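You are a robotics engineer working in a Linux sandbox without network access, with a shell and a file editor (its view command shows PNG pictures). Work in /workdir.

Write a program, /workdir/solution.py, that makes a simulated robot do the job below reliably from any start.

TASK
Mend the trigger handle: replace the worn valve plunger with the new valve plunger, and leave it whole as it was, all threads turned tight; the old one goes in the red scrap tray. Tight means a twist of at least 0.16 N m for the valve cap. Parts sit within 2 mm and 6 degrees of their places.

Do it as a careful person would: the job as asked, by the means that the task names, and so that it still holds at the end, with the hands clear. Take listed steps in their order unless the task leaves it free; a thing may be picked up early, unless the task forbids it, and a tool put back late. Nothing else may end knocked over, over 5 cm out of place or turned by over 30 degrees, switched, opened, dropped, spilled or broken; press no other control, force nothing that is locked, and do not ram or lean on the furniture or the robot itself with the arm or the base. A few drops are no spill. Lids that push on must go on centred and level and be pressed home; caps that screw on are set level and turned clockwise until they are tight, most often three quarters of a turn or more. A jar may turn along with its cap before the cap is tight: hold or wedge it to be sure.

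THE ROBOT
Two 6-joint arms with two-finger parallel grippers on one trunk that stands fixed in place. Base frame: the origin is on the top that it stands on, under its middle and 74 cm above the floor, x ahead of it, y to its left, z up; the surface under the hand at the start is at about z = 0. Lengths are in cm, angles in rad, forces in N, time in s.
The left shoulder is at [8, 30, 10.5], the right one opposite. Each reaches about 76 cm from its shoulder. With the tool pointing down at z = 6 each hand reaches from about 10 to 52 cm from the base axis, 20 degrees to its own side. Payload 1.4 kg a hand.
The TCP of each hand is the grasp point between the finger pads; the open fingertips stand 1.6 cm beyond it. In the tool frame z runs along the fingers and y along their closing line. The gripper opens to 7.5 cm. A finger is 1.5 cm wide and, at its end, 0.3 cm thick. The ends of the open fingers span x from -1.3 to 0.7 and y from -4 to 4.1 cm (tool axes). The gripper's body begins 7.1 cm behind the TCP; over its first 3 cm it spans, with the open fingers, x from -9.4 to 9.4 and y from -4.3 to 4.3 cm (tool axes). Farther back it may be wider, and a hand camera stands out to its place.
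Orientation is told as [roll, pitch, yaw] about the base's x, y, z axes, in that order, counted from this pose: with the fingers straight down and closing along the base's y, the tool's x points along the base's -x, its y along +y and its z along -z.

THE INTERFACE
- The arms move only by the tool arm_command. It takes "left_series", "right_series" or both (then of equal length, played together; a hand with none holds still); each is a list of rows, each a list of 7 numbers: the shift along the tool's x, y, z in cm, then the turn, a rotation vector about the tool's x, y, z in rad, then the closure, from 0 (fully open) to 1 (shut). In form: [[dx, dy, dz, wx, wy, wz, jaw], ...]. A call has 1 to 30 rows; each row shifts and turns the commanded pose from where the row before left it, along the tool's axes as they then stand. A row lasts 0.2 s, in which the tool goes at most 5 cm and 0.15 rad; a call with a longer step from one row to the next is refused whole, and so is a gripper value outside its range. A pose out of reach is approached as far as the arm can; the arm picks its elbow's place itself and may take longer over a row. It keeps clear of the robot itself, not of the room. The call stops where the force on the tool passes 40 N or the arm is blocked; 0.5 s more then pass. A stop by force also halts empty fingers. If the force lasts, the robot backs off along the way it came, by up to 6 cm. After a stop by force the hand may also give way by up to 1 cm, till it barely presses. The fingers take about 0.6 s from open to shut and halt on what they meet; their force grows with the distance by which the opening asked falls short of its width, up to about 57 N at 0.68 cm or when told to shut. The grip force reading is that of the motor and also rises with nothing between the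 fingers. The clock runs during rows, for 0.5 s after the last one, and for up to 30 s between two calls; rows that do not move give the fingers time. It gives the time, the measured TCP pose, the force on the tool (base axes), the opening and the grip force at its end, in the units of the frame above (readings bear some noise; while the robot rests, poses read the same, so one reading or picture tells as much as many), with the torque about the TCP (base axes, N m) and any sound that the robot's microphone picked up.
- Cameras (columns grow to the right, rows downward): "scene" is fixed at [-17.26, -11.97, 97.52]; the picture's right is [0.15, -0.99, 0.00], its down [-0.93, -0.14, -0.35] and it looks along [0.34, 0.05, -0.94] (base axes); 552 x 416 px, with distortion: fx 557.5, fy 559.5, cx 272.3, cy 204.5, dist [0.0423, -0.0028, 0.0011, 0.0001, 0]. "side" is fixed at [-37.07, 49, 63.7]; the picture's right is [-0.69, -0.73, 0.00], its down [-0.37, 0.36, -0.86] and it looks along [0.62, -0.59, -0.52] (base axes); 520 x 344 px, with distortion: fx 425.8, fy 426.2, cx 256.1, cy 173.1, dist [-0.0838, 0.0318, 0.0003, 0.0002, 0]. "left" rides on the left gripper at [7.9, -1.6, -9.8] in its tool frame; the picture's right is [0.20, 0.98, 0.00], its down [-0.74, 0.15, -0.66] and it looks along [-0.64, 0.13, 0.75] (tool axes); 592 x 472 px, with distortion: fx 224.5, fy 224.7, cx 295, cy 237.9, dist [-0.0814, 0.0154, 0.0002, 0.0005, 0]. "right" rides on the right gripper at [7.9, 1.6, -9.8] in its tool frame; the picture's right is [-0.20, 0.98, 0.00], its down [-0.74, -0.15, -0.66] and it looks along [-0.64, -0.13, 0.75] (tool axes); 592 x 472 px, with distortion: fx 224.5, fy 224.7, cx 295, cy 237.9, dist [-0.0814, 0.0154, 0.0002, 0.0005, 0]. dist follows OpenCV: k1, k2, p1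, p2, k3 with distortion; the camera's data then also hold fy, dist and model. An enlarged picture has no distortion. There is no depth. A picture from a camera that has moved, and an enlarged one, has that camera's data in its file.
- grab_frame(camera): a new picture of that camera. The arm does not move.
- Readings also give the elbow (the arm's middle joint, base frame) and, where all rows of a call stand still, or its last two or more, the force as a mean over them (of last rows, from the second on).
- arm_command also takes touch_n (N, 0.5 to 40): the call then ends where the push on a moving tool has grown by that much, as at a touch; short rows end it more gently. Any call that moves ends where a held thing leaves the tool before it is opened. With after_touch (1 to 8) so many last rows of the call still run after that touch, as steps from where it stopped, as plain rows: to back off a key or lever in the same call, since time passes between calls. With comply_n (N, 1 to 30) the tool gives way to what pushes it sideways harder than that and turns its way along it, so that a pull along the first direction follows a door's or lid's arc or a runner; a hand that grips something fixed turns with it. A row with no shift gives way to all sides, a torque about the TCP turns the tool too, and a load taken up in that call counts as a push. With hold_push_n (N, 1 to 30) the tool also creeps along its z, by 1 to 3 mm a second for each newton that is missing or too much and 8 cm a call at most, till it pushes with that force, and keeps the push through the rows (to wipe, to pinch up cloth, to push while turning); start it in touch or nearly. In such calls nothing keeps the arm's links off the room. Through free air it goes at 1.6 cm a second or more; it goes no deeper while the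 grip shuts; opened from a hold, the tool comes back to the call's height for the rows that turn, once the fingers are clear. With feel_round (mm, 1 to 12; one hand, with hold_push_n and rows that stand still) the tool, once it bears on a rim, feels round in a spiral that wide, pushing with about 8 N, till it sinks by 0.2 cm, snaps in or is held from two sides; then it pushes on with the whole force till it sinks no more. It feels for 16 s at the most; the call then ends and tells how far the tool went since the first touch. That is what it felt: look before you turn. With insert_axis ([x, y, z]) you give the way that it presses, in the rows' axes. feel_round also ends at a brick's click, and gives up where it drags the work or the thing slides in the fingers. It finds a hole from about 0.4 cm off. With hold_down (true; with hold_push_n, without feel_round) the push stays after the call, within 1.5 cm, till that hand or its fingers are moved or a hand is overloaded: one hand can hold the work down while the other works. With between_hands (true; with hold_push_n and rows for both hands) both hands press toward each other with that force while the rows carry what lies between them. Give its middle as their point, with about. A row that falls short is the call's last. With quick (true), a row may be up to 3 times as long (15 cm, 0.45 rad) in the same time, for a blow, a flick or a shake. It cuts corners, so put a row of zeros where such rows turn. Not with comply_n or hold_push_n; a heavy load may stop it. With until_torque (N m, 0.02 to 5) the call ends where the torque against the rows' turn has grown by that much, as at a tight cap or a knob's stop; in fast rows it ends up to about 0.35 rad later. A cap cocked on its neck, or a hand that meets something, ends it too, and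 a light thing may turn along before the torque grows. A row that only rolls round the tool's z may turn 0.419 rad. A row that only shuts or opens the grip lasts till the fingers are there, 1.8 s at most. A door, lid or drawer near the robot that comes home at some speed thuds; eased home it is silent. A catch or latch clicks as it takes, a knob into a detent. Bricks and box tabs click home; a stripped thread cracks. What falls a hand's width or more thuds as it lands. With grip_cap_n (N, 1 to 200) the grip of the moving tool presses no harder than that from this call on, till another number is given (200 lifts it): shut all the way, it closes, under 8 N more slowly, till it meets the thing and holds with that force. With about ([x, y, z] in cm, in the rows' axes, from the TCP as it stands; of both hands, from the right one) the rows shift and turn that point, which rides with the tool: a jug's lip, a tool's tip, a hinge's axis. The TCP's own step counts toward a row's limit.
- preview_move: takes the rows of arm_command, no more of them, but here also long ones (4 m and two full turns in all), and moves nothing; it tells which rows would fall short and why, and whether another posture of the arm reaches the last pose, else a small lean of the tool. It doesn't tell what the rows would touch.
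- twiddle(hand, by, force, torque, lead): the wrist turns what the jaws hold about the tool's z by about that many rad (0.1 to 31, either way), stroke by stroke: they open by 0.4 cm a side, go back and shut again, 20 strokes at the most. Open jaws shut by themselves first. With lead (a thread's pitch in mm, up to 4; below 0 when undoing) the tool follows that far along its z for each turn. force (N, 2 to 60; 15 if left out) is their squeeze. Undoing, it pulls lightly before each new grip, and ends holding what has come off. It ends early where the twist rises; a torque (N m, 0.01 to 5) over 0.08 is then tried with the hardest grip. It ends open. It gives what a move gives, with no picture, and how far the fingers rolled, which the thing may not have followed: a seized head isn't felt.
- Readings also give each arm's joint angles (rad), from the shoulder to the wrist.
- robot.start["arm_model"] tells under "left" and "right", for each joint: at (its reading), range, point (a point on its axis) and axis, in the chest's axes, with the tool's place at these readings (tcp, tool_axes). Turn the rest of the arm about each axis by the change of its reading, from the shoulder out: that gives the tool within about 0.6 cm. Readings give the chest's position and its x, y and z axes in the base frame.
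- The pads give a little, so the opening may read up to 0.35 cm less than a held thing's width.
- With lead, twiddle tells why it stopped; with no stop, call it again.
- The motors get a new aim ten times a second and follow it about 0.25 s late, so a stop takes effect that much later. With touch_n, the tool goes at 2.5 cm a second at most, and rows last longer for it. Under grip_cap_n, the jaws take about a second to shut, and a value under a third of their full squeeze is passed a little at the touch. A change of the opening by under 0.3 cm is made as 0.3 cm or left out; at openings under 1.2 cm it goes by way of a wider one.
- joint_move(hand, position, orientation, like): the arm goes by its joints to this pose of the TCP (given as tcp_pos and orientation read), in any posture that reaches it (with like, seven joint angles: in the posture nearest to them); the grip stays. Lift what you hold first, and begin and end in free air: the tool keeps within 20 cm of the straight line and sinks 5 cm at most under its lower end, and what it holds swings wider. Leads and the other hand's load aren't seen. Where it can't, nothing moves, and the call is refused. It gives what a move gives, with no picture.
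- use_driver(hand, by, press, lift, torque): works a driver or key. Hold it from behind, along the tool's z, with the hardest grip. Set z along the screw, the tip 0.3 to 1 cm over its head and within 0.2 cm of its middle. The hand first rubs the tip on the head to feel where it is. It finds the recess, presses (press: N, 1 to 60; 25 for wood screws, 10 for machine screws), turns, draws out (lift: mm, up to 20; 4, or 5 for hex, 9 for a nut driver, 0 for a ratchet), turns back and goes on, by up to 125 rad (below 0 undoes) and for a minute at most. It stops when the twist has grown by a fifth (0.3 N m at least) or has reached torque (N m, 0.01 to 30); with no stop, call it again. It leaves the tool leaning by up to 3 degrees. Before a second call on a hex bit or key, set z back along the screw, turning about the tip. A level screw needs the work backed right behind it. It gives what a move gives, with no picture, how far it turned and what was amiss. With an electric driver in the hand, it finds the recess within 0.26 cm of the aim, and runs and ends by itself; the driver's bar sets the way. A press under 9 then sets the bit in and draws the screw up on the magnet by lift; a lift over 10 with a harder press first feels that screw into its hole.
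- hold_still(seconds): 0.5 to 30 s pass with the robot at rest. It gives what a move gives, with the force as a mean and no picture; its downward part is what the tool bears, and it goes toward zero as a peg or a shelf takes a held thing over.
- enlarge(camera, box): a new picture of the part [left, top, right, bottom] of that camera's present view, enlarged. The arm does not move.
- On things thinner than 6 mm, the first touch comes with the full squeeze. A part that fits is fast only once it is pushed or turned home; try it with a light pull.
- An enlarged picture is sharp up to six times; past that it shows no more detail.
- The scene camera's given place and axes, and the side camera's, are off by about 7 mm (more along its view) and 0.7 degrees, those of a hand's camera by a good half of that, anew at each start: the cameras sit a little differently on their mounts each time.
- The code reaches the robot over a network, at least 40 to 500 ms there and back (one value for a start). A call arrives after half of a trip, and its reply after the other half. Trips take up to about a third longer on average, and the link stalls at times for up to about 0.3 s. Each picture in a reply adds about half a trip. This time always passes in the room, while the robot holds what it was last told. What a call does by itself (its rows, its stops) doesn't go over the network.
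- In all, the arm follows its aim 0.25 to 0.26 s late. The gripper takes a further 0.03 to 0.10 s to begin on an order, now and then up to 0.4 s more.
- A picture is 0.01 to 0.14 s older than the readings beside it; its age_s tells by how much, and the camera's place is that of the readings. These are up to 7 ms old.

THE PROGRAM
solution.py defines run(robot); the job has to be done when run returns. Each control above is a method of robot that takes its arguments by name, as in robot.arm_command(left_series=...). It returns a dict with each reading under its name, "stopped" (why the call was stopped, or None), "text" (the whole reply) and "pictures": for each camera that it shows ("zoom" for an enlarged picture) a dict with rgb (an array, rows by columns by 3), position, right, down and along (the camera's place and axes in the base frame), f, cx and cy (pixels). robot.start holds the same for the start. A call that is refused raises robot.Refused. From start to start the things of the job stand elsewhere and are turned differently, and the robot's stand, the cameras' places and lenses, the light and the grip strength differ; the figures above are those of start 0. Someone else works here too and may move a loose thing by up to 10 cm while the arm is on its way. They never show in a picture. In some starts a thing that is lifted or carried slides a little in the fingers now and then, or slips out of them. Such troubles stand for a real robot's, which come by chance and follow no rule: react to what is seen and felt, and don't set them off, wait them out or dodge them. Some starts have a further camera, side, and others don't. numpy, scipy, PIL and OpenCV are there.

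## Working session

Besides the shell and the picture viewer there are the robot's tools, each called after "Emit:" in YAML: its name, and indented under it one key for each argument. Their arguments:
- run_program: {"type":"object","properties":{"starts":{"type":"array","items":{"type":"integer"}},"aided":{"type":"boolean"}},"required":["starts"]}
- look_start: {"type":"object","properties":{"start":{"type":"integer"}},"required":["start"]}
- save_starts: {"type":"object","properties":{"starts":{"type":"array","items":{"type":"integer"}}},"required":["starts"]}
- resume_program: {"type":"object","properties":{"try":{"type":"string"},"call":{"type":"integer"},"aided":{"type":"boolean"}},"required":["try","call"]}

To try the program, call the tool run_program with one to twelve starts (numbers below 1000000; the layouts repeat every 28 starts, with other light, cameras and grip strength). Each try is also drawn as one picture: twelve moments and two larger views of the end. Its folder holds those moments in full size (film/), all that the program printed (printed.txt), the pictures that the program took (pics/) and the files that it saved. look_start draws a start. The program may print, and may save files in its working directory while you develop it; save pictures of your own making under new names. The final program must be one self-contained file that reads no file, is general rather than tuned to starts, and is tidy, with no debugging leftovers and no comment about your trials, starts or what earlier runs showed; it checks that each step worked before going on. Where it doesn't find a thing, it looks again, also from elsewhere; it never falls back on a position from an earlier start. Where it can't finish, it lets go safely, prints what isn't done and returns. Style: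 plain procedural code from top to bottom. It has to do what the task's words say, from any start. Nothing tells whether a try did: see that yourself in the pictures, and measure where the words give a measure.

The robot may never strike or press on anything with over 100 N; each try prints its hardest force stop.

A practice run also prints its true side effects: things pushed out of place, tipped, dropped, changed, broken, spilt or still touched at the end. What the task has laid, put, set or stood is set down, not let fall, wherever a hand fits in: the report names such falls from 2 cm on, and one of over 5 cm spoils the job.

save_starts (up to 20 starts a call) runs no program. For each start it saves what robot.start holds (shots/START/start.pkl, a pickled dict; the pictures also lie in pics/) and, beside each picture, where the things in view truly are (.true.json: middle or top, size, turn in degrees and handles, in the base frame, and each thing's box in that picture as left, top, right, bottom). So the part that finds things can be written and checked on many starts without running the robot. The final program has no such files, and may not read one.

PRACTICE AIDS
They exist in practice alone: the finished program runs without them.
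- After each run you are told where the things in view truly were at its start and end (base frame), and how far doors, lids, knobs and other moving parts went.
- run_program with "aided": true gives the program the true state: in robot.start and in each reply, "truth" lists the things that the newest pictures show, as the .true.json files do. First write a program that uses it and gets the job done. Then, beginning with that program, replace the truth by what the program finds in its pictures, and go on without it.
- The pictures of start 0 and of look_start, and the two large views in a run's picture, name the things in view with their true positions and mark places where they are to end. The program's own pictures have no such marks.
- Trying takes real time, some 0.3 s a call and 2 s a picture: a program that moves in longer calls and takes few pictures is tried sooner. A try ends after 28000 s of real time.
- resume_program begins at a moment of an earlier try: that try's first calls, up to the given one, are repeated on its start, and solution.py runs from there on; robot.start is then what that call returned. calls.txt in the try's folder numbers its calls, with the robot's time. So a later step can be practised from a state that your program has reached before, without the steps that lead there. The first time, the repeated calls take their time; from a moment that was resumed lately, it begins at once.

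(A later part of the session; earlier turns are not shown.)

```bash
cd /workdir && cat src/a_base.py src/c_motion.py
```

```text
"""Mend the trigger handle: change the valve plunger and screw the cap down again.

Lengths are in cm and angles in rad. A pose is a 4 x 4 matrix in the base frame; a posture holds the six joint
angles of an arm. The handle's frame lies on the bench under the valve, with x toward the white tube.
"""
from functools import partial
from itertools import islice, product
from types import SimpleNamespace

import cv2
import numpy as np
from scipy.optimize import least_squares
from scipy.spatial.transform import Rotation

JOINTS = [0, 1, 3, 4, 5, 6]             # the readings that belong to the six real joints
DOWN = np.diag([-1.0, 1.0, -1.0])       # the tool's axes with the fingers straight down
UP = np.array([0.0, 0.0, 1.0])
PAD = np.array([0.0, 0.0, 1.0])         # the middle of the finger pads in the tool frame
NECK = 6.85                             # the height of the valve's mouth

# Each part's size; the height of its foot in the valve, and from how far over that it settles by itself;
# where, how wide and how hard it is gripped; the turns about its axis at which it looks different, and the
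# share of its edges that a picture of it on the bench shows at the least.
PLUNGER = SimpleNamespace(radius=0.75, height=4.5, seat=4.0, leeway=0.45, grip=3.85, width=0.8, force=30,
                          looks=[0], shows=0.52)
PARTS = {"cap": SimpleNamespace(radius=1.5, height=3.2, seat=6.6, leeway=0.35, grip=1.9, width=2.92, force=35,
                                looks=np.radians([0, 10, 20]), shows=0.52),
         "spring": SimpleNamespace(radius=0.7, height=2.6, seat=6.2, leeway=1.0, grip=1.9, width=1.3, force=12,
                                   looks=np.radians(np.arange(0, 360, 36)), shows=0.33),
         "new plunger": PLUNGER, "worn plunger": PLUNGER}


class Unfinished(Exception):
    """A step could not be done."""


class Slipped(Unfinished):
    """The part has left the fingers."""


# ---------------------------------------------------------------- geometry

def turn(vector):
    return cv2.Rodrigues(np.asarray(vector, float))[0]


def rotvec(matrix):
    return Rotation.from_matrix(matrix).as_rotvec()


def frame(position, axes=np.eye(3)):
    pose = np.eye(4)
    pose[:3, :3], pose[:3, 3] = axes, position
    return pose


def flat(x, y, yaw):
    return frame([x, y, 0], turn([0, 0, yaw]))


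def inverse(pose):
    return frame(-pose[:3, :3].T @ pose[:3, 3], pose[:3, :3].T)


def carry(pose, points):
    return np.asarray(points, float) @ pose[:3, :3].T + pose[:3, 3]


def nudge(step):
    """The pose of a small step: three shifts, then a rotation vector."""
    return frame(step[:3], turn(step[3:6]))


def step_of(pose):
    return np.r_[pose[:3, 3], rotvec(pose[:3, :3])]


def raised(pose, height):
    return frame(height * UP) @ pose


def orthonormal(matrix):
    u, _, vt = np.linalg.svd(np.array(matrix, float))
    return u @ vt


def unit(vectors):
    return vectors / np.linalg.norm(vectors, axis=-1, keepdims=True)


def lattice(*axes):
    return np.stack(np.meshgrid(*axes, indexing="ij"), -1).reshape(-1, len(axes)).astype(float)


def ramp(value, low, high):
    return np.clip((value - low) / (high - low), 0, 1)


def wrap(angle):
    return (angle + np.pi) % (2 * np.pi) - np.pi


# ---------------------------------------------------------------- the arms' kinematics and bulk

def make_chain(zero, points, axes, tool):
    """An arm's joint axes and tool as they stand at the posture called zero."""
    return SimpleNamespace(zero=zero, points=points, axes=axes, tool=tool,
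                           cross=np.array([np.cross(np.eye(3), axis) for axis in axes]))


def make_arm(start, hand):
    """An arm has two chains: one that gives its readings, and one, to be calibrated, that gives its true place."""
    model = start["arm_model"][hand]
    chest = frame(start["chest position"], orthonormal(start["chest axes"]).T)
    axes = np.array(model["axis"])[JOINTS] @ chest[:3, :3].T
    chain = make_chain(np.array(model["at"])[JOINTS], carry(chest, np.array(model["point"])[JOINTS]),
                       unit(axes),
                       chest @ frame(model["tcp"], orthonormal(model["tool_axes"]).T))
    arm = SimpleNamespace(hand=hand, read=chain, true=chain, limits=np.array(model["range"])[JOINTS],
                          heading=np.zeros(6), jaw=0.0, held=None, hold=None,
                          band=np.outer([-1, 1], [0.008, 0.015, 0.017, 0.013, 0.009, 0.013]))
    take_readings(arm, start)
    arm.command = arm.tcp
    arm.camera = inverse(arm.tcp) @ make_view(start["pictures"][hand]).pose
    return arm


def take_readings(arm, reply):
    axes = Rotation.from_euler("xyz", reply[arm.hand + "_orientation"]).as_matrix() @ DOWN
    arm.tcp = frame(reply[arm.hand + "_tcp_pos"], axes)
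    arm.reading = {key: reply[arm.hand + name] for key, name in
                   (("position", "_tcp_pos"), ("orientation", "_orientation"), ("like", "_joint angles"))}
    arm.angles = solve(arm.read, arm.tcp, np.array(reply[arm.hand + "_joint angles"])[JOINTS])[0]
    arm.gap = reply[arm.hand + "_finger_gap"]
    arm.force = np.array(reply[arm.hand + "_wrist_force"])
    arm.torque = np.array(reply[arm.hand + "_torque"])


def links(chain, postures):
    """How far each of the six links has moved from where the chain has it, for one posture or many."""
    angle = (np.asarray(postures) - chain.zero)[..., None, None]
    moves = np.zeros(angle.shape[:-2] + (4, 4))
    moves[..., :3, :3] = np.eye(3) + np.sin(angle) * chain.cross + (1 - np.cos(angle)) * (chain.cross @ chain.cross)
    moves[..., :3, 3] = chain.points - (moves[..., :3, :3] @ chain.points[..., None])[..., 0]
    moves[..., 3, 3] = 1
    for i in range(1, 6):
        moves[..., i, :, :] = moves[..., i - 1, :, :] @ moves[..., i, :, :]
    return moves


def tool_pose(chain, posture):
    return links(chain, posture)[..., 5, :, :] @ chain.tool


def solve(chain, pose, posture):
    """The posture near the given one that has the tool at the pose, and whether there is one."""
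    posture = np.array(posture, float)
    for _ in range(40):
        moves = links(chain, posture)
        now = moves[5] @ chain.tool
        error = np.r_[pose[:3, 3] - now[:3, 3], 20 * cv2.Rodrigues(pose[:3, :3] @ now[:3, :3].T)[0].ravel()]
        if np.linalg.norm(error) < 1e-3:
            break
        axes = (moves[:, :3, :3] @ chain.axes[..., None])[..., 0]
        points = (moves[:, :3, :3] @ chain.points[..., None])[..., 0] + moves[:, :3, 3]
        jacobian = np.c_[np.cross(axes, now[:3, 3] - points), 20 * axes].T
        change = np.linalg.solve(jacobian.T @ jacobian + 0.05 * np.eye(6), jacobian.T @ error)
        posture += change * min(1, 0.4 / np.abs(change).max())
    return posture, np.linalg.norm(error) < 0.02


def gripper_spheres(arm, gap):
    """Spheres (x, y, z, radius) in the tool frame that cover the gripper and its camera."""
    spheres = [(-4.4, 0, -11, 3.4), (-4.4, 0, -16, 3.4), (2, 0, -11.3, 1.2),
               (7.9, 1.6 if arm.hand == "right" else -1.6, -10, 1.9)]
    spheres += [(x, y, -7.3, 1.6) for x in (-8, -4.4, -0.8) for y in (-4, 0, 4)]
    for rise, back in ((0.3, -0.4), (1.6, -1), (3.2, -2.4), (4.8, -4.2), (6.8, -8.4)):
        half = 0.2 + 0.15 * rise
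        for x in np.linspace(0.5 - half, back, 2 + int(-back / 2)):
            spheres += [(x, side * (gap / 2 + half), 1.6 - rise, half + 0.1) for side in (-1, 1)]
    return np.array(spheres)


# Where these are among the spheres of an arm.
SHOULDER, UPPER_ARM, HAND, FINGERS = slice(0, 3), slice(2, 10), slice(19, None), slice(32, None)


def arm_spheres(arm, postures, gap):
    """Centres (posture, sphere, xyz) and radii of spheres that cover the arm and, last, what it holds."""
    chain = arm.true
    shoulder, elbow, wrist, swivel = chain.points[1:5]
    top = elbow + 5.8 * np.cross(wrist - elbow, chain.axes[2]) / np.linalg.norm(wrist - elbow)
    hand = gripper_spheres(arm, gap)
    if arm.held:
        part = PARTS[arm.held]
        axis = carry(arm.hold, lattice([0], [0], np.linspace(part.radius, part.height - part.radius, 3)))
        hand = np.vstack([hand, np.c_[axis, [part.radius] * 3]])
    groups = [(1, [(*shoulder + side * chain.axes[1], 2) for side in (-3.5, 3.5)]),
              (1, [(*shoulder + t * (elbow - shoulder), 3.4) for t in np.linspace(0, 0.85, 7)] + [(*elbow, 5)]),
              (2, [(*top + t * (wrist - top), 3.6) for t in np.linspace(0, 1, 7)] + [(*top, 5)]),
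              (3, [(*swivel + 1.8 * np.sign(chain.axes[4] @ (swivel - wrist)) * chain.axes[4], 3.8)]),
              (5, np.c_[carry(chain.tool, hand[:, :3]), hand[:, 3]])]
    link = np.concatenate([[i] * len(group) for i, group in groups])
    spheres = np.vstack([group for _, group in groups])
    moves = links(chain, np.atleast_2d(postures))[:, link]
    return (moves[..., :3, :3] @ spheres[:, :3, None])[..., 0] + moves[..., :3, 3], spheres[:, 3]


# ---------------------------------------------------------------- pictures

def make_view(picture):
    """A picture with its camera's pose (x right, y down, z along) and lens."""
    axes = orthonormal([picture["right"], picture["down"], picture["along"]]).T
    lens = np.array([[picture["f"], 0, picture["cx"]], [0, picture.get("fy", picture["f"]), picture["cy"]], [0, 0, 1]])
    return SimpleNamespace(rgb=picture["rgb"], pose=frame(picture["position"], axes), lens=lens,
                           dist=np.array(picture.get("dist", np.zeros(5)), float), maps=None, robot=None, grip=None,
                           specks={})


def to_pixels(view, local):
    """Pixels of points in the camera's frame; those behind the camera or far aside land off the picture."""
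    depth = np.maximum(local[..., 2], 1e-3)
    x, y = local[..., 0] / depth, local[..., 1] / depth
    k1, k2, p1, p2, k3 = view.dist
    r2 = np.minimum(x * x + y * y, 5)
    gain = 1 + r2 * (k1 + r2 * (k2 + r2 * k3))
    x, y = x * gain + p2 * r2 + 2 * x * (p1 * y + p2 * x), y * gain + p1 * r2 + 2 * y * (p1 * y + p2 * x)
    pixels = np.stack([view.lens[0, 0] * x + view.lens[0, 2], view.lens[1, 1] * y + view.lens[1, 2]], -1)
    return np.where((r2 < 5)[..., None], pixels, -1e3)


def project(view, points):
    return to_pixels(view, carry(inverse(view.pose), points))


def on_level(view, pixels, height):
    """Where the rays of these pixels meet a level plane."""
    plain = cv2.undistortPointsIter(np.array(pixels, float).reshape(-1, 1, 2), view.lens, view.dist, None, None,
                                    (cv2.TERM_CRITERIA_COUNT, 20, 0)).reshape(-1, 2)
    rays = np.c_[plain, np.ones(len(plain))] @ view.pose[:3, :3].T
    return view.pose[:3, 3] + rays * ((height - view.pose[2, 3]) / np.minimum(rays[:, 2], -1e-3))[:, None]


def pixel_index(view, pixels):
    """Row and column of each pixel, and whether it lies in the picture."""
    size = np.array(view.rgb.shape[1::-1])
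    index = np.clip(np.rint(pixels), 0, size - 1).astype(int)
    return index[..., 1], index[..., 0], ((pixels > 0) & (pixels < size - 1)).all(-1)


GREEN, WHITE, ORANGE, YELLOW, RED, BLUE, DARK = range(7)


def colour_maps(view):
    """How well each pixel agrees with each of the named colours, from 0 to 1."""
    if view.maps is None:
        rgb = cv2.GaussianBlur(view.rgb.astype(np.float32), (0, 0), 0.6)
        hue, saturation, value = np.moveaxis(cv2.cvtColor(rgb, cv2.COLOR_RGB2HSV), 2, 0)

        def tone(middle, width, least):
            near = ramp(width - np.abs((hue - middle + 180) % 360 - 180), -2, 2)
            return near * ramp(saturation, 0.75 * least, 1.25 * least) * ramp(value, 25, 45)

        green = tone(150, 28, 0.15)
        bench = np.median(value[green > 0.5]) if (green > 0.5).mean() > 0.02 else 100
        white = ramp(-saturation, -0.22, -0.14) * ramp(value, 0.8 * bench, 1.15 * bench)
        dark = ramp(-saturation, -0.35, -0.25) * ramp(-value, -1.0 * bench, -0.7 * bench)
        view.maps = np.stack([green, white, tone(20, 10, 0.35), tone(48, 13, 0.45), tone(0, 10, 0.42),
                              tone(218, 24, 0.42), dark], -1).astype(np.float16)
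    return view.maps


def robot_depth(view, arms):
    """For each pixel, how far off the nearest part of an arm is."""
    depth = np.full(view.rgb.shape[:2], 1e3, np.float32)
    spheres = [arm_spheres(arm, arm.angles, arm.gap) for arm in arms]
    local = carry(inverse(view.pose), np.vstack([centres[0] for centres, _ in spheres]))
    radii = np.concatenate([radii for _, radii in spheres])
    for i in np.argsort(-local[:, 2]):
        if local[i, 2] > radii[i] + 2:
            centre = np.clip(to_pixels(view, local[i]), -9e3, 9e3).astype(int)
            size = int(view.lens[0, 0] * (radii[i] + 0.4 + 0.005 * local[i, 2]) / local[i, 2])
            cv2.circle(depth, tuple(centre.tolist()), size, float(local[i, 2] - radii[i]), -1)
    return depth


# ---------------------------------------------------------------- keeping clear

LOW = 4.5           # things on the bench that are not looked for are no higher than this
LEAST_BEND = 0.75   # with a straighter elbow, friction reads as a great force on the tool
CLAMPS = -13.86, 6.23       # where the handle's two clamps stand along its x

CELL = 0.25
BENCH = np.stack(np.meshgrid(np.arange(-10, 76, CELL), np.arange(-76, 76, CELL), 0, indexing="ij"), -1)[:, :, 0]


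def box(pose, low, high):
    low, high = np.array(low, float), np.array(high, float)
    return inverse(pose @ frame((low + high) / 2)), (high - low) / 2


def valve_top(job):
    return max([NECK] + [PARTS[name].seat + PARTS[name].height for name in job.stack])


def obstacles(job):
    """For each thing: how far to keep off it, and boxes that cover it."""
    foot = [box(flat(0, 0, yaw), [-5.7, -1.5, 0], [5.7, 1.5, 5.3]) for yaw in np.arange(6) * np.pi / 6]
    post = [box(np.eye(4), [-3, -3, 0], [3, 3, 11]),
            box(frame(11 * UP, turn([0, -0.35, 0])), [-2.2, -2.2, 0], [2.2, 2.2, 80])]
    found = {"foot": (1.5, foot), "post": (5, post)}
    for name, pose in job.places.items():
        if name == "handle":
            found[name] = 1.5, [box(pose, [-17.9, -3, 0], [12.2, 3, 1]), box(pose, [-17.3, -1.6, 0], [13.2, 1.6, 6.1]),
                                *(box(pose, [x - 0.8, -2.5, 0], [x + 0.8, 2.5, 6.1]) for x in CLAMPS)]
            found["valve"] = 1.5, [box(pose, [-1.4, -1.4, 0], [1.4, 1.4, valve_top(job)])]
        elif name == "leaflet":
            face = pose @ frame([0, -9.65, 0], turn([-0.518, 0, 0]))
            found[name] = 5, [box(face, [-21, 0, 0], [21, 0.6, 30]), box(pose, [-21, -9.65, 0], [21, 9.65, 0.6]),
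                              box(pose, [-10, -1, 0], [10, 9, 15])]
        elif name == "tray":
            found[name] = 1.5, [box(pose, [x - a, y - b, 0], [x + a, y + b, 3]) for x, y, a, b in
                                ((-6.8, 0, 0.2, 5), (6.8, 0, 0.2, 5), (0, -4.8, 7, 0.2), (0, 4.8, 7, 0.2))]
        else:
            radius, height = PARTS[name].radius, PARTS[name].height
            found[name] = 2.5, [box(pose, [-radius, -radius, 0], [radius, radius, height])]
    return found


def box_distance(boxes, points):
    gaps = np.array([np.abs(carry(into, points)) - half for into, half in boxes])
    return (np.linalg.norm(np.maximum(gaps, 0), axis=-1) + np.minimum(gaps.max(-1), 0)).min(0)


def at_cells(grid, points):
    """What a map of the bench holds under these points."""
    index = np.clip((points[..., :2] - BENCH[0, 0, :2]) / CELL + 0.5, 0, np.array(grid.shape) - 1).astype(int)
    return grid[index[..., 0], index[..., 1]]


def crowding(job, postures, floor=LOW, ignore=(), gap=None, bare=None):
    """For each posture: a cost that grows as the arm nears things, and its least distance from them.

    Only the fingers and their load may go below the height of low things, down to the floor. Given a map of the
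    bare bench, the whole hand may do so where that is bare.
    """
    arm, other = job.arm, job.other
    centres, radii = arm_spheres(arm, postures, arm.gap if gap is None else gap)
    if arm.held and arm.held in ignore:
        centres, radii = centres[:, :-3], radii[:-3]
    rooms = [(margin, box_distance(boxes, centres[:, SHOULDER.stop:]) - radii[SHOULDER.stop:])
             for name, (margin, boxes) in obstacles(job).items() if name not in ignore]
    low = np.arange(len(radii)) >= FINGERS.start if bare is None else at_cells(bare, centres) > radii
    rooms.append((0.5, (centres[..., 2] - radii - np.where(low, floor, LOW))[:, HAND]))
    stand = [box(flat(*arm.true.points[0, :2], 0), [-3.5, -3.5, 0], [3.5, 3.5, 12])]
    rooms.append((1.5, box_distance(stand, centres[:, HAND]) - radii[HAND]))
    apart = np.linalg.norm(centres[:, HAND, None] - centres[:, None, :UPPER_ARM.stop], axis=-1) - radii[HAND, None]
    rooms += [(1.5, (apart[..., UPPER_ARM] - radii[UPPER_ARM]).min(-1)), (1.2, apart[..., SHOULDER].min(-1) - 5.9)]
    far, far_radii = arm_spheres(other, other.angles, other.gap)
    far, far_radii = far[0, far_radii > 1.5], far_radii[far_radii > 1.5]
    big = radii > 1.5
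    rooms.append((8, (np.linalg.norm(centres[:, big, None] - far, axis=-1) - far_radii).min(-1) - radii[big]))
    cost = sum((np.maximum(1 - room / margin, 0) ** 2).sum(1) for margin, room in rooms)
    return cost, np.min([room.min(1) for _, room in rooms], 0)


def bearing(arm, point):
    x, y = point[:2] - arm.true.points[0, :2]
    return np.arctan2(y, x)


def aimed(arm, point, roll=0.0, lean=0.0):
    """The tool at a point, rolled from the arm's own bearing, its fingers leaning outward from straight down."""
    return frame(point, turn([0, 0, bearing(arm, point)]) @ turn([0, -lean, 0]) @ turn([0, 0, roll]) @ DOWN)


def reach(arm, pose, seed=None):
    """The posture that has the tool at the pose, or None where the joints cannot take it."""
    if seed is None:
        seed = [bearing(arm, pose[:3, 3]) * arm.true.axes[0, 2], 0.3, 1.4, 1.0, 1.57, 0]
    posture, solved = solve(arm.true, pose, seed)
    posture[5] = wrap(posture[5])
    room = np.minimum(posture - arm.limits[:, 0], arm.limits[:, 1] - posture)
    within = (room > [0.05, 0.05, 0.1, 0.03, 0.05, 0.1]).all() and posture[2] > LEAST_BEND
    return posture if solved and within else None


def leaned(arm, pose, seed=None):
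    """The posture for a pose, with the tool leaning outward about its load's foot as far as the wrist needs."""
    about = frame(carry(pose, arm.hold[:3, 3] if arm.held else PAD))
    across = turn([0, 0, bearing(arm, pose[:3, 3])]) @ [0, -1, 0]
    for lean in 0.004 * np.arange(17) ** 2:
        posture = reach(arm, about @ frame([0, 0, 0], turn(lean * across)) @ inverse(about) @ pose, seed)
        if posture is not None:
            return posture
    return None


def through(postures, pace=0.06):
    """Evenly spaced postures along the straight legs between the given ones."""
    legs = [np.linspace(a, b, 2 + int(np.abs((b - a) * [1, 1, 1, 0.5, 0.5, 0.5]).max() / pace))[1:]
            for a, b in zip(postures, postures[1:])]
    return np.vstack(legs)


def way_points(arm, start, goal):
    """Postures that a way may pass: near its ends, and with the arm drawn in at several bearings and rolls."""
    near = [leaned(arm, raised(tool_pose(arm.true, end), lift), end) for end in (start, goal) for lift in (2, 4, 7)]
    near += [end + [swing, 0, 0, 0, 0, 0] for end in (start, goal) for swing in (-0.3, -0.15, 0.15, 0.3)]
    drawn = [reach(arm, aimed(arm, arm.true.points[0] * [1, 1, 0] + [radius, 0, height], 0, lean))
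             for radius, height, lean in ((15, 15, 0.1), (20, 20, 0.3), (28, 15, 0.1), (26, 25, 0.5), (36, 20, 0.4))]
    swings = [(start[0] + goal[0]) / 2] + [end[0] + swing for end in (start, goal) for swing in (-0.3, 0, 0.3)]
    return np.array([posture for posture in near if posture is not None]
                    + [[swing, *posture[1:5], roll] for posture in drawn if posture is not None
                       for swing in swings for roll in (start[5], goal[5], -1.4, 0, 1.4)])


def plan(job, goal):
    """The least crowded way from the present posture to the goal, by up to two way points; None if all are blocked."""
    start, blocked = job.arm.angles, 1000
    ends_cost, ends_room = crowding(job, [start, goal])
    least = min(ends_room.min(), 0.5) - 0.7

    def rate(legs):
        steps = [through(leg) for leg in legs]
        cost, room = np.hstack([crowding(job, np.vstack(steps[i:i + 8])) for i in range(0, len(steps), 8)])
        cost = 0.03 + np.maximum(cost - ends_cost.max(), 0) + blocked * (room < least)
        return np.add.reduceat(cost, np.cumsum([0] + [len(leg) for leg in steps[:-1]]))

    ways = [(rate([[start, goal]])[0], [])]
    if ways[0][0] > 0.03 * len(through([start, goal])) + 0.05:
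        points = way_points(job.arm, start, goal)
        out, back = rate([[start, point] for point in points]), rate([[point, goal] for point in points])
        pairs = [(first, last) for first in np.argsort(out)[:16] for last in np.argsort(back)[:16]]
        between = rate([points[[first, last]] for first, last in pairs])
        ways += [(cost, [point]) for cost, point in zip(out + back, points)]
        ways += [(out[first] + cost + back[last], points[[first, last]]) for cost, (first, last) in zip(between, pairs)]
    cost, points = min(ways, key=lambda way: way[0])
    return through([start, *points, goal], 0.1) if cost < blocked else None


# ---------------------------------------------------------------- moving

PLAY = np.array([-0.0026, 0, 0, 0, 0, 0])       # how far a link stays behind its motor, by its last way of turning
MOST_SLACK = np.array([0.04, 0.11, 0.09, 0.05, 0.04, 0.045])


def tool_now(arm):
    return tool_pose(arm.true, arm.angles + PLAY * arm.heading)


def slack_of(arm):
    """How far each joint's command lies beyond its reading."""
    return solve(arm.read, arm.command, arm.angles)[0] - arm.angles


def note(job, reply):
    arm, before = job.arm, job.arm.angles
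    take_readings(arm, reply)
    arm.heading = np.where(np.abs(arm.angles - before) > 0.002, np.sign(arm.angles - before), arm.heading)
    stopped = bool(reply["stopped"]) or "commanded pose is now" in reply["text"]
    if stopped:
        arm.command = arm.tcp
    if arm.held and arm.gap < 0.72 * PARTS[arm.held].width:
        name, arm.held = arm.held, None
        raise Slipped(f"the {name} slipped out of the fingers")
    return not stopped


def send(job, commands, rest=1, **options):
    """Command these joint readings in turn; False where the call was stopped."""
    arm, rows = job.arm, []
    for posture in commands:
        goal = tool_pose(arm.read, np.clip(posture, arm.limits[:, 0] + 0.005, arm.limits[:, 1] - 0.005))
        step = step_of(inverse(arm.command) @ goal)
        for left in range(1 + int(max(np.linalg.norm(step[:3]) / 4, np.linalg.norm(step[3:]) / 0.145)), 0, -1):
            step = step_of(inverse(arm.command) @ goal) / left
            row = np.r_[np.round(step[:3], 2), np.round(step[3:], 3)]
            arm.command = arm.command @ nudge(row)
            rows.append([*row.tolist(), arm.jaw])
    rows += [[0, 0, 0, 0, 0, 0, arm.jaw]] * rest
    for first in range(0, len(rows), 30):
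        if not note(job, job.robot.arm_command(**{arm.hand + "_series": rows[first:first + 30]}, **options)):
            return False
    return True


def learn_slack(job, last_way):
    """A joint that has just run freely rests at one edge of its slack.

    More slack than a joint can have means that the robot has shifted the command; that is then set anew.
    """
    arm, slack = job.arm, slack_of(job.arm)
    if (np.abs(slack) > MOST_SLACK).any():
        note(job, job.robot.joint_move(hand=arm.hand, **arm.reading))
        arm.command = arm.tcp
        return
    for joint in np.flatnonzero(last_way):
        edge = int(last_way[joint] > 0)
        miss = np.clip(slack[joint] - arm.band[edge, joint], -0.02, 0.02)
        arm.band[edge, joint] += 0.7 * miss
        arm.band[1 - edge, joint] -= 0.35 * miss
    middle, half = arm.band.mean(0), np.clip((arm.band[1] - arm.band[0]) / 2, 0.003, 0.035)
    arm.band = np.array([middle - half, middle + half])


def follow(job, postures, free=True, **options):
    """Run through postures, each command leading its joint by the slack that it has to take up."""
    arm = job.arm
    angles, slack, commands = arm.angles, np.clip(slack_of(arm), *arm.band), []
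    for posture in postures:
        change = posture - angles
        slack = np.clip(slack + 8 * change, *arm.band)
        angles = angles + change
        commands.append(angles + slack)
    done = send(job, commands, **options)
    if done and free:
        learn_slack(job, np.sign(change) * (np.abs(change) > 0.006))
    return done


def settle(job, pose, within=0.06, tries=6):
    """Bring the tool to the pose by small corrections of single joints; tells how far off it stays."""
    arm = job.arm
    goal = leaned(arm, pose, arm.angles)
    if goal is None:
        return np.inf
    pose = tool_pose(arm.true, goal)
    for _ in range(tries):
        off = step_of(inverse(pose) @ tool_now(arm))
        if np.linalg.norm(off[:3] * [1, 1, 0.5]) < within and np.linalg.norm(off[3:]) < 0.12 * within:
            break
        before, slack = arm.angles, slack_of(arm)
        error = goal - PLAY * arm.heading - arm.angles
        moving = np.abs(error) > within * np.array([0.018, 0.022, 0.022, 0.03, 0.03, 0.1])
        ahead = np.where(error > 0, np.maximum(arm.band[1], slack), np.minimum(arm.band[0], slack))
        resting = (slack + arm.band.mean(0)) / 2
        if not send(job, [arm.angles + np.where(moving, error + np.clip(ahead, -0.06, 0.06), resting)]):
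            break
        learn_slack(job, np.sign(error) * moving * (np.sign(error) * (arm.angles - before) > 0.001))
    return np.linalg.norm(tool_now(arm)[:3, 3] - pose[:3, 3])


def straight(job, pose, pace=0.6, free=True, **options):
    """Take the tool along a straight line to the pose."""
    arm = job.arm
    start, postures = tool_now(arm), [arm.angles]
    step = step_of(inverse(start) @ pose)
    count = 1 + int(max(np.linalg.norm(step[:3]) / pace, np.linalg.norm(step[3:]) / 0.12))
    for i in range(1, count + 1):
        posture = leaned(arm, start @ nudge(step * i / count), postures[-1])
        if posture is not None:
            postures.append(posture)
    return len(postures) > 1 and follow(job, postures[1:], free, **options)


def rise(job, height):
    """Take the tool straight up till its fingertips, and what it holds, are at a height."""
    arm = job.arm
    for _ in range(4):
        now = tool_now(arm)
        lowest = min(carry(now, [0, 0, 1.6])[2], (now @ arm.hold)[2, 3] if arm.held else np.inf)
        if lowest > height - 0.5:
            return
        straight(job, raised(now, height - lowest))


def edge_away(job):
    """Take the tool a little way toward where the arm has the most room."""
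    arm = job.arm
    near = [leaned(arm, frame(shift) @ tool_now(arm), arm.angles) for shift in lattice([-4, 0, 4], [-4, 0, 4], [0, 2])]
    ways = [through([arm.angles, posture], 0.03) for posture in near if posture is not None]
    if ways:
        follow(job, min(ways, key=lambda way: crowding(job, way)[0].mean()))


def travel(job, goal):
    """Go to a posture through free air, planning anew after a stop; False if there is no way."""
    for _ in range(0 if goal is None else 6):
        rise(job, LOW)
        way = plan(job, goal)
        if way is not None:
            if follow(job, way) or np.abs(job.arm.angles - goal).max() < 0.04:
                return True
        elif crowding(job, job.arm.angles)[0][0] > 0.5:
            edge_away(job)
        else:
            break
    return False


def over(arm, tool, height):
    """The tool's pose so high over the given one.

    Far out the joints jerk against each other, which would press the cap into the spring, so over a far valve
    the shoulder alone moves the cap.
    """
    lever, posture = np.linalg.norm((tool[:3, 3] - arm.true.points[0])[:2]) - 2, reach(arm, tool)
    if arm.held != "cap" or tool[2, 3] < NECK or lever < 22 or posture is None:
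        return raised(tool, height)
    return tool_pose(arm.true, posture - [0, height / lever, 0, 0, 0, 0])


def get_over(job, tool, lift):
    """Go to where the tool stands so high over a pose; False if there is no way."""
    return travel(job, leaned(job.arm, over(job.arm, tool, lift), leaned(job.arm, tool)))


def hover(job, tool, lift):
    if not get_over(job, tool, lift):
        raise Unfinished("the arm found no free way")


def set_jaw(job, gap, force=None):
    """Open the fingers to a gap, or with a force shut them on what lies between."""
    arm = job.arm
    arm.jaw = round(float(np.clip(1 - gap / 7.5, 0, 1)), 3)
    send(job, [], 2, **({"grip_cap_n": force} if force else {}))


def relax(job):
    """Take the push off the joints without moving them."""
    send(job, [job.arm.angles + job.arm.band.mean(0)])
```

```bash
cd /workdir && cat src/e_calib.py src/f_find.py
```

```text
# ---------------------------------------------------------------- learning where the hand truly is

# The tool's roll, lean, height and distance behind the valve. Those after the ninth make up for any that fail.
VIEWPOINTS = [(0, 0.15, 16, 0), (0.8, 0.4, 20, 0), (1.3, 0.1, 14, 7), (1.5, 0, 13, 0), (0.6, 0, 12.5, 0),
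              (-0.8, 0.4, 20, 0), (-1.3, 0.1, 14, 7), (-1.5, 0, 13, 0), (-0.6, 0, 12.5, 0),
              (0, 0, 13, 4), (-0.4, 0.3, 18, 3), (0.4, 0.3, 18, 3), (1, 0, 13, 3), (-1, 0, 13, 3), (0, 0.5, 16, 0)]


def fit_fingers(picture, views, camera):
    """The tool's pose in its camera's frame. In the mean of several pictures only the fingers stay sharp."""
    view = make_view(picture)
    view.rgb = np.mean([view.rgb] + [other.rgb for other in views], 0).astype(np.uint8)
    view.pose, guess, image = np.eye(4), inverse(camera), smoothed(view, 0.6)
    spread = np.array([0.35, 0.35, 0.4, 0.005, 0.005, 0.005])
    best = max((fit_edges(view, image, finger_edges, trial, guess, spread, (4, 3, 2, 1.5))
                for trial in scatter_edges(view, finger_edges, guess, spread, (5, 3, 2))), key=lambda fit: fit.fitting)
    if best.share < 0.7:
        best.pose, best.doubt = guess, np.diag(spread ** 2)
    return best


def solve_calibration(arm, sightings, fingers, expected):
    """The arm's true chain, its camera's place and the handle's place that explain the sightings best.

    Each joint has an offset, and the whole arm stands shifted and tilted, such that ahead of it the tool is
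    about where it is read.
    """
    spread = np.r_[0.005, 0.02, 0.02, 0.06, 0.02, 0.05, 2, 2, 1, [0.02] * 3, 1.5, 1.5, 0.07]
    angles, foot = np.array([sighting.angles for sighting in sightings]), frame(arm.read.points[0])
    ahead = np.array([0, 0, 1.8, 1.35, 1.57, 0])
    mounting = np.linalg.cholesky(2 * fingers.doubt + np.diag(np.square([0.01] * 3 + [0.001] * 3)))

    def unpack(x):
        stand, read = foot @ nudge(x[6:12]) @ inverse(foot), arm.read
        chain = make_chain(read.zero - x[:6], carry(stand, read.points), read.axes @ stand[:3, :3].T, stand @ read.tool)
        return chain, inverse(fingers.pose @ nudge(mounting @ x[15:])), flat(*expected + x[12:15])

    def misses(x):
        chain, camera, handle = unpack(x)
        seen = [sighting.whiten @ step_of(inverse(tool @ camera @ sighting.handle) @ handle)
                for tool, sighting in zip(tool_pose(chain, angles), sightings)]
        shift = (tool_pose(chain, ahead) - tool_pose(arm.read, ahead))[:3, 3]
        return np.r_[np.ravel(seen), shift / 0.6, x[:15] / spread, x[15:]]

    result = least_squares(misses, np.zeros(21), loss="soft_l1", f_scale=1.5, x_scale=np.r_[spread, np.ones(6)],
                           max_nfev=40)
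    return unpack(result.x)


def make_sighting(arm, view, fit):
    """What a fit of the handle tells the calibration, weighted by its own doubt and the arm's unevenness."""
    lever = np.eye(6)
    lever[:3, 3:] = np.cross(np.eye(3), 9 * UP)
    doubt = 4 * fit.doubt + lever @ np.diag(np.square([0.05] * 3 + [0.003] * 3)) @ lever.T
    return SimpleNamespace(angles=arm.angles + PLAY * arm.heading, handle=inverse(view.pose) @ fit.pose,
                           whiten=np.linalg.inv(np.linalg.cholesky(doubt)))


def look(job, camera=None, box=None):
    """A new view; that of the working hand has its camera where the calibration puts it."""
    arm = job.arm
    camera = camera or arm.hand
    if box is None:
        view = make_view(job.robot.grab_frame(camera=camera)["pictures"][camera])
    else:
        view = make_view(job.robot.enlarge(camera=camera, box=box)["pictures"]["zoom"])
    if camera == arm.hand:
        view.pose = tool_now(arm) @ arm.camera
    else:
        view.pose = job.shift @ view.pose
    if box is None:
        view.robot = robot_depth(view, [arm, job.other])
    else:
        view.grip = arm.camera, arm.gap
    return view


def hand_view(job, tool=None):
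    """The working hand's camera as it stands, or with the tool at a pose; its picture is not a new one."""
    arm = job.arm
    view = make_view(job.robot.start["pictures"][arm.hand])
    view.pose = (tool_now(arm) if tool is None else tool) @ arm.camera
    return view


def look_closely(job, point, width):
    """An enlarged view from the working hand that is so many cm wide at the point; None if that is out of sight."""
    view = hand_view(job)
    size, middle = np.array(view.rgb.shape[1::-1]), project(view, point)
    if not pixel_index(view, middle)[2]:
        return None
    depth = carry(inverse(view.pose), point)[2]
    half = size / 2 * np.clip(width * view.lens[0, 0] / depth / size[0], 0.17, 0.9)
    middle = np.clip(middle, half, size - half)
    return look(job, box=np.rint(np.r_[middle - half, middle + half]).astype(int).tolist())


def viewpoint(job, roll, lean, height, back):
    """A free posture from which the hand's camera has the valve in sight, or None."""
    arm, valve = job.arm, job.places["handle"][:3, 3]
    outward = turn([0, 0, bearing(arm, valve)])[:, 0]
    for shift in (0, 2.5, -2.5, 5, -5):
        point = valve + height * UP + shift * outward - back * turn([0, 0, roll]) @ outward
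        posture = leaned(arm, aimed(arm, point, roll, lean))
        if posture is not None and crowding(job, posture, 4.5)[0][0] < 0.5:
            return posture
    return None


def calibrate(job):
    """Look at the handle from all round, to learn how the true arm and camera differ from their readings."""
    arm, surveyed, mount = job.arm, job.places["handle"], job.arm.camera
    sightings, views, postures, expected = [], [], [], step_of(surveyed)[[0, 1, 5]]
    for count, (roll, lean, height, back) in enumerate(VIEWPOINTS):
        if count >= 9 and len(sightings) >= 7:
            break
        if not travel(job, viewpoint(job, roll, lean, height if sightings else max(height, 16), back)):
            continue
        view, guess = look(job), job.places["handle"]
        views.append(view)
        postures.append(arm.angles)
        if len(sightings) < 2:
            place, score = locate([view], HANDLE_PROBES, 0.6, guess[:2, 3], 8)
            guess = flat(*place) if score > 0.4 else guess
        fit = fit_handle(view, guess, rough=len(sightings) < 4)
        if fit:
            sightings.append(make_sighting(arm, view, fit))
            fingers = fit_fingers(job.robot.start["pictures"][arm.hand], views, mount)
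            arm.true, arm.camera, job.places["handle"] = solve_calibration(arm, sightings, fingers, expected)
    if len(sightings) < 4:
        raise Unfinished("the hand's camera did not make out the handle")
    job.valve = job.places["handle"][:3, 3]
    job.shift = frame(job.valve - surveyed[:3, 3])
    job.places.update({name: job.shift @ pose for name, pose in job.places.items() if name != "handle"})
    for view in job.views:
        view.pose = job.shift @ view.pose
    for view, posture in zip(views, postures):
        view.pose = tool_pose(arm.true, posture) @ arm.camera
    views, job.views, job.bare = job.views + views, [], False
    keep(job, views)


# ---------------------------------------------------------------- finding the small parts

def laid_flat(view, height):
    """For each cell of the bench at a height: its row and column in the view, and whether that shows it well."""
    local = carry(inverse(view.pose), BENCH + height * UP)
    row, column, seen = pixel_index(view, to_pixels(view, local))
    steep = np.linalg.norm(local, axis=-1) < 2.4 * (view.pose[2, 3] - height)
    return row, column, seen & steep & (local[..., 2] < view.robot[row, column])


def keep(job, views):
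    """Keep views for finding small parts, and note where they show the bare bench."""
    for view in views:
        row, column, seen = laid_flat(view, 0)
        job.bare = job.bare | seen & (colour_maps(view)[row, column, GREEN] > 0.3)
    job.views += views
    return views


def disc(radius):
    return cv2.getStructuringElement(cv2.MORPH_ELLIPSE, (2 * int(radius / CELL) + 1,) * 2)


def specks(job, view, name):
    """Small things in a view that stand out from the green bench: how like the part each is, and its place."""
    radius, height = PARTS[name].radius, PARTS[name].height
    row, column, seen = laid_flat(view, height / 2)
    colours = smoothed(view, 0.6)[row, column]
    green = (colour_maps(view)[row, column, GREEN] > 0.3) & seen
    tint = np.clip(colours @ MIXES[UNGREEN] / 2 + 128, 0, 255).astype(np.uint8)
    around = cv2.medianBlur(tint, int(4 * (radius + 0.5) / CELL) | 1)
    excess = (tint.astype(np.float32) - around) * seen
    _, labels, sizes, _ = cv2.connectedComponentsWithStats(
        cv2.morphologyEx((excess > 14).astype(np.uint8), cv2.MORPH_CLOSE, disc(0.6)))
    known = [box for other, (_, boxes) in obstacles(job).items() if other != name for box in boxes]
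    shares = sizes[:, cv2.CC_STAT_AREA] * CELL ** 2 / (2 * radius * height)
    found = []
    for label in np.flatnonzero((shares > 0.12) & (shares < 2.5) & (sizes[:, 2:4].max(1) * CELL < 2.5 * height)):
        speck = labels == label
        place = BENCH[speck].mean(0)
        if box_distance(known, place + UP) < 0.5:
            continue
        rim = cv2.dilate(speck.astype(np.uint8), disc(2.5)) > cv2.dilate(speck.astype(np.uint8), disc(1))
        gold = np.percentile(colours[speck] @ [1, 0, -1], 85)
        hue = ramp(-gold, -25, -10) if name == "spring" else ramp(gold, -5, 60 if name == "cap" else 30)
        hue *= ramp(-colour_maps(view)[row[speck], column[speck], RED].mean(), -0.4, -0.1)
        likeness = ramp(green[rim & seen].mean(), 0.5, 0.95) * ramp(excess[speck].max(), 14, 35) * hue
        if likeness > 0.1:
            found.append((likeness * ramp(shares[label], 0, 0.5), place))
    return found


def stances(job, hold, spot, lift, ignore, bare=None):
    """The ways to have a part upright at a spot and lifted over it, as (cost, the part's pose), the best first."""
    arm, found = job.arm, []
    for roll in np.linspace(-1.6, 1.6, 17):
        pose = frame(spot, turn([0, 0, bearing(arm, spot) + roll]))
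        tool = pose @ inverse(hold)
        low = reach(arm, tool)
        high = None if low is None else leaned(arm, raised(tool, lift), low)
        if high is not None:
            cost, room = crowding(job, [low, high], 0, ignore, bare=bare)
            lean = np.linalg.norm(rotvec(tool[:3, :3].T @ tool_pose(arm.true, high)[:3, :3]))
            if room.min() > -0.4:
                awkward = 0.1 * roll ** 2 + (lean if spot[2] < 1 else 20 * lean)
                found.append((cost.sum() + 10 * max(-room.min(), 0) + awkward, pose))
    return sorted(found, key=lambda stance: stance[0])


def gripping(point, yaw, lean):
    """The tool with its pads at a point, the fingers leaning so far from straight down toward the yaw."""
    return frame(point, turn([0, 0, yaw]) @ turn([0, -lean, 0]) @ DOWN) @ frame(-PAD)


def tip_depth(lean):
    """How far the lowest corner of leaning fingertips lies under the pads."""
    return 0.6 * np.cos(lean) + 0.85 * abs(np.sin(lean))


def hold_of(height, lean):
    """A standing part's pose in the tool frame when fingers with this lean grip it at a height."""
    return inverse(gripping(height * UP, 0, lean))


def hidden(arm, posture, point):
    """Whether the fingers hide a point from the hand's camera."""
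    centres, radii = arm_spheres(arm, posture, arm.gap)
    eye = (tool_pose(arm.true, posture) @ arm.camera)[:3, 3]
    return (np.linalg.norm(np.cross(centres[0] - eye, unit(point - eye)), axis=1) < radii + 0.5)[FINGERS].any()


def lookout(job, spot, height=11, aside=0.0):
    """Go where the hand's camera has a spot on the bench in sight; False where there is no such place."""
    arm, options = job.arm, []
    for roll, back, lean in lattice([0, -0.7, 0.7, -1.4, 1.4], [0, 4, 10], [0, 0.3]):
        ahead = turn([0, 0, bearing(arm, spot) + roll])[:, 0]
        posture = leaned(arm, aimed(arm, spot * [1, 1, 0] + height * UP - back * ahead, roll, lean))
        if posture is not None:
            cost, room = crowding(job, posture)
            if room[0] > 0.5:
                awkward = 0.2 * (roll - aside) ** 2 + 0.1 * back + lean + 10 * hidden(arm, posture, spot + 2 * UP)
                options.append((cost[0] + awkward, posture))
    return any(travel(job, posture) for _, posture in sorted(options, key=lambda option: option[0])[:2])


def see_part(job, name, guess, spread):
    """A part's fit in an enlarged view, where it is within the spreads (x, y, z, two tilts) of the guess."""
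    view = look_closely(job, carry(guess, PARTS[name].height / 2 * UP), 6.5 + 4 * spread[0])
    return view and fit_part(view, name, guess, np.array(spread))


def make_out(job, name, place):
    """The pose of a part that stands or lies where the hand's camera has a speck, or None."""
    middle = place + PARTS[name].height / 2 * UP
    view = look_closely(job, middle, 9)
    standing = view and fit_part(view, name, frame(place), np.array([0.6, 0.6, 0.3, 0.02, 0.02]))
    if standing:
        return frame(standing.pose[:3, 3])
    fallen = view and fit_fallen(view, name, on_level(view, project(view, middle), PARTS[name].radius)[0])
    return fallen.pose if fallen else None


def lies(job, name):
    return job.places[name][2, 2] < 0.7


def stands(job, name):
    """Whether the hand's camera shows a part standing at its noted place, which is then set right."""
    fit = see_part(job, name, frame(job.places[name][:3, 3]), [0.4, 0.4, 0.25, 0.02, 0.02])
    if fit:
        job.places[name] = frame(fit.pose[:3, 3])
    return bool(fit)


def sight(job, name):
    """Look for a part on the bench near its noted place, and note its pose; False if it is not there."""
    if not lies(job, name) and stands(job, name):
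        return True
    spot, (view,) = job.places[name][:3, 3], keep(job, [look(job)])
    found = [(likeness, np.linalg.norm(place - spot), place) for likeness, place in specks(job, view, name)]
    near = [(distance / 10 - likeness, place) for likeness, distance, place in found if distance < 12]
    for _, place in sorted(near, key=lambda speck: speck[0])[:2]:
        pose = make_out(job, name, place)
        if pose is not None:
            job.places[name] = pose
            return True
    return False


def likeliest(job, name, ruled_out):
    """The place that the recent views together make likeliest for a part, with its score."""
    found, best = [], (0, None)
    for view in job.views:
        if name not in view.specks:
            view.specks[name] = specks(job, view, name)
        found += view.specks[name]
    for _, place in found:
        near = np.array([(likeness, *other) for likeness, other in found if np.linalg.norm(other - place) < 2.5])
        score = np.linalg.norm(near[:, 0])
        if score > best[0] and all(np.linalg.norm(place - other) > 3 for other in ruled_out):
            best = score, np.average(near[:, 1:], 0, near[:, 0])
    return best


def sweep_spots(job, first):
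    """Spots from which the hand's camera covers the bench within the arm's reach, those near the first one first."""
    foot = job.arm.true.points[0] * [1, 1, 0]
    spots = [foot + radius * turn([0, 0, angle])[:, 0]
             for radius, count in ((14, 4), (28, 6), (42, 7)) for angle in np.linspace(-1.4, 1.4, count)]
    return sorted(spots, key=lambda spot: np.linalg.norm(spot - first))


def search(job, name):
    """Find a part on the bench: go and look where the views suggest it, and take more views where they do not."""
    last = job.places.pop(name, job.places["handle"])[:3, 3]
    ruled_out, spots = [], sweep_spots(job, last)
    while len(ruled_out) < 12:
        score, place = likeliest(job, name, ruled_out)
        if score > (0.55 if spots else 0.2):
            job.places[name] = frame(place)
            if any(lookout(job, place, 11, aside) and sight(job, name) for aside in (0, 1.4)[:1 + (score > 0.8)]):
                return
            ruled_out.append(place)
            del job.places[name]
        elif not spots:
            break
        elif lookout(job, spots.pop(0), 15):
            keep(job, [look(job, camera) for camera in [job.arm.hand, *job.cameras[:len(spots) % 2]]])
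    raise Unfinished(f"the {name} was not found")


def fresh_views(job):
    """New views from all cameras, in place of those kept so far."""
    job.views = []
    return keep(job, [look(job, camera) for camera in [job.arm.hand, *job.cameras]])


def find(job, name):
    """Make sure of a part's pose: look for it where it was last, and then everywhere."""
    if not (name in job.places and lookout(job, job.places[name][:3, 3]) and sight(job, name)):
        fresh_views(job)
        search(job, name)


def find_tray(job):
    """Note where the tray stands now, from new views; more are taken as long as they do not show it."""
    spots = sweep_spots(job, job.places.get("tray", job.places["handle"])[:3, 3])
    while True:
        place, score = locate(fresh_views(job), TRAY_PROBES, 2)
        if score > 0.5:
            job.places["tray"] = flat(*place)
            return
        while spots and not lookout(job, spots[0], 15):
            del spots[0]
        if not spots:
            raise Unfinished("the scrap tray was not found")
        del spots[0]


def shows_scrap(view, tray):
    """Whether a view shows something small on the floor of the tray, which stands about at this pose."""
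    place, score = locate([view], TRAY_PROBES, 1, tray[:2, 3], 4)
    if score < 0.85:
        return False
    floor = lattice(np.arange(-5.5, 5.6, CELL), np.arange(-3.5, 3.6, CELL), [0.8])
    rays = carry(inverse(flat(*place)), view.pose[:3, 3]) - floor
    at_rim = floor + 2.2 * rays / rays[:, 2:]
    row, column, seen = pixel_index(view, project(view, carry(flat(*place), floor)))
    seen &= (np.abs(at_rim[:, :2]) < [6.3, 4.3]).all(1) & (cv2.erode(view.robot, np.ones((9, 9)))[row, column] > 500)
    other = seen & (colour_maps(view)[row, column][:, [RED, GREEN]] < 0.2).all(1)
    return 0.6 / CELL ** 2 < other.sum() < 0.35 * seen.sum()


def in_tray(job):
    """Whether something is to be seen in the tray: from here, from either side, or with the arm out of the way."""
    tray = job.places["tray"]
    for spot, aside in ((None, 0), (tray[:3, 3], 1.4), (tray[:3, 3], -1.4), (job.valve, 0)):
        if spot is None or lookout(job, spot, 14, aside):
            if any(shows_scrap(look(job, camera), tray) for camera in [job.arm.hand, *job.cameras]):
                return True
    return False


def bare_map(job, spot=UP, radius=0.0):
    """For each cell of the bench, how far round it the views have shown green; close to a spot all counts as bare."""
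    bare = job.bare | (np.linalg.norm(BENCH - spot, axis=-1) < radius)
    bare = cv2.morphologyEx(bare.astype(np.uint8), cv2.MORPH_CLOSE, disc(0.3))
    return cv2.distanceTransform(bare, cv2.DIST_L2, 5) * CELL


def bare_spots(job):
    """Places on the bench with nothing but green to be seen round them, the handiest first."""
    room, spots = bare_map(job)[::8, ::8].ravel(), BENCH[::8, ::8].reshape(-1, 3)
    for name, (_, boxes) in obstacles(job).items():
        room = np.minimum(room, box_distance(boxes, spots) - (2 if name in PARTS or name == "leaflet" else 0))
    radius = np.linalg.norm(spots - job.arm.true.points[0] * [1, 1, 0], axis=1)
    cost = 0.05 * np.linalg.norm(spots - job.valve, axis=1) + 0.08 * np.abs(radius - 23)
    cost += 0.5 * np.maximum(6 - room, 0)
    order = np.argsort(cost)
    return spots[order[(room[order] > 3) & (np.abs(radius[order] - 28) < 12)]]


def survey(job):
    """Find the leaflet, the handle and the tray, and take the arm that is nearer to the valve."""
    views = {name: make_view(picture) for name, picture in job.robot.start["pictures"].items()}
    for view in views.values():
        view.robot = robot_depth(view, [job.arm, job.other])
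    job.views = [views[name] for name in job.cameras]
    good_views, all_views = list(job.views), list(views.values())
    for swing in (-0.6, -0.6, 0.6, 0.6, 0, 0, None):
        for name, marks, pitch, among, least in (("leaflet", LEAFLET_PROBES, 3, all_views, 0.45),
                                                 ("handle", HANDLE_PROBES, 1, good_views, 0.45),
                                                 ("tray", TRAY_PROBES, 2, good_views, 0.5)):
            place, score = locate(among, marks, pitch)
            if score > least:
                job.places[name] = flat(*place)
        if "handle" in job.places:
            break
        if swing is None:
            raise Unfinished("the trigger handle was not found")
        job.arm, job.other = job.other, job.arm
        lookout(job, job.arm.true.points[0] + 18 * turn([0, 0, swing])[:, 0], 20)
        good_views = all_views = fresh_views(job)
    if (job.places["handle"][1, 3] > 0) != (job.arm.hand == "left"):
        job.arm, job.other = job.other, job.arm
```

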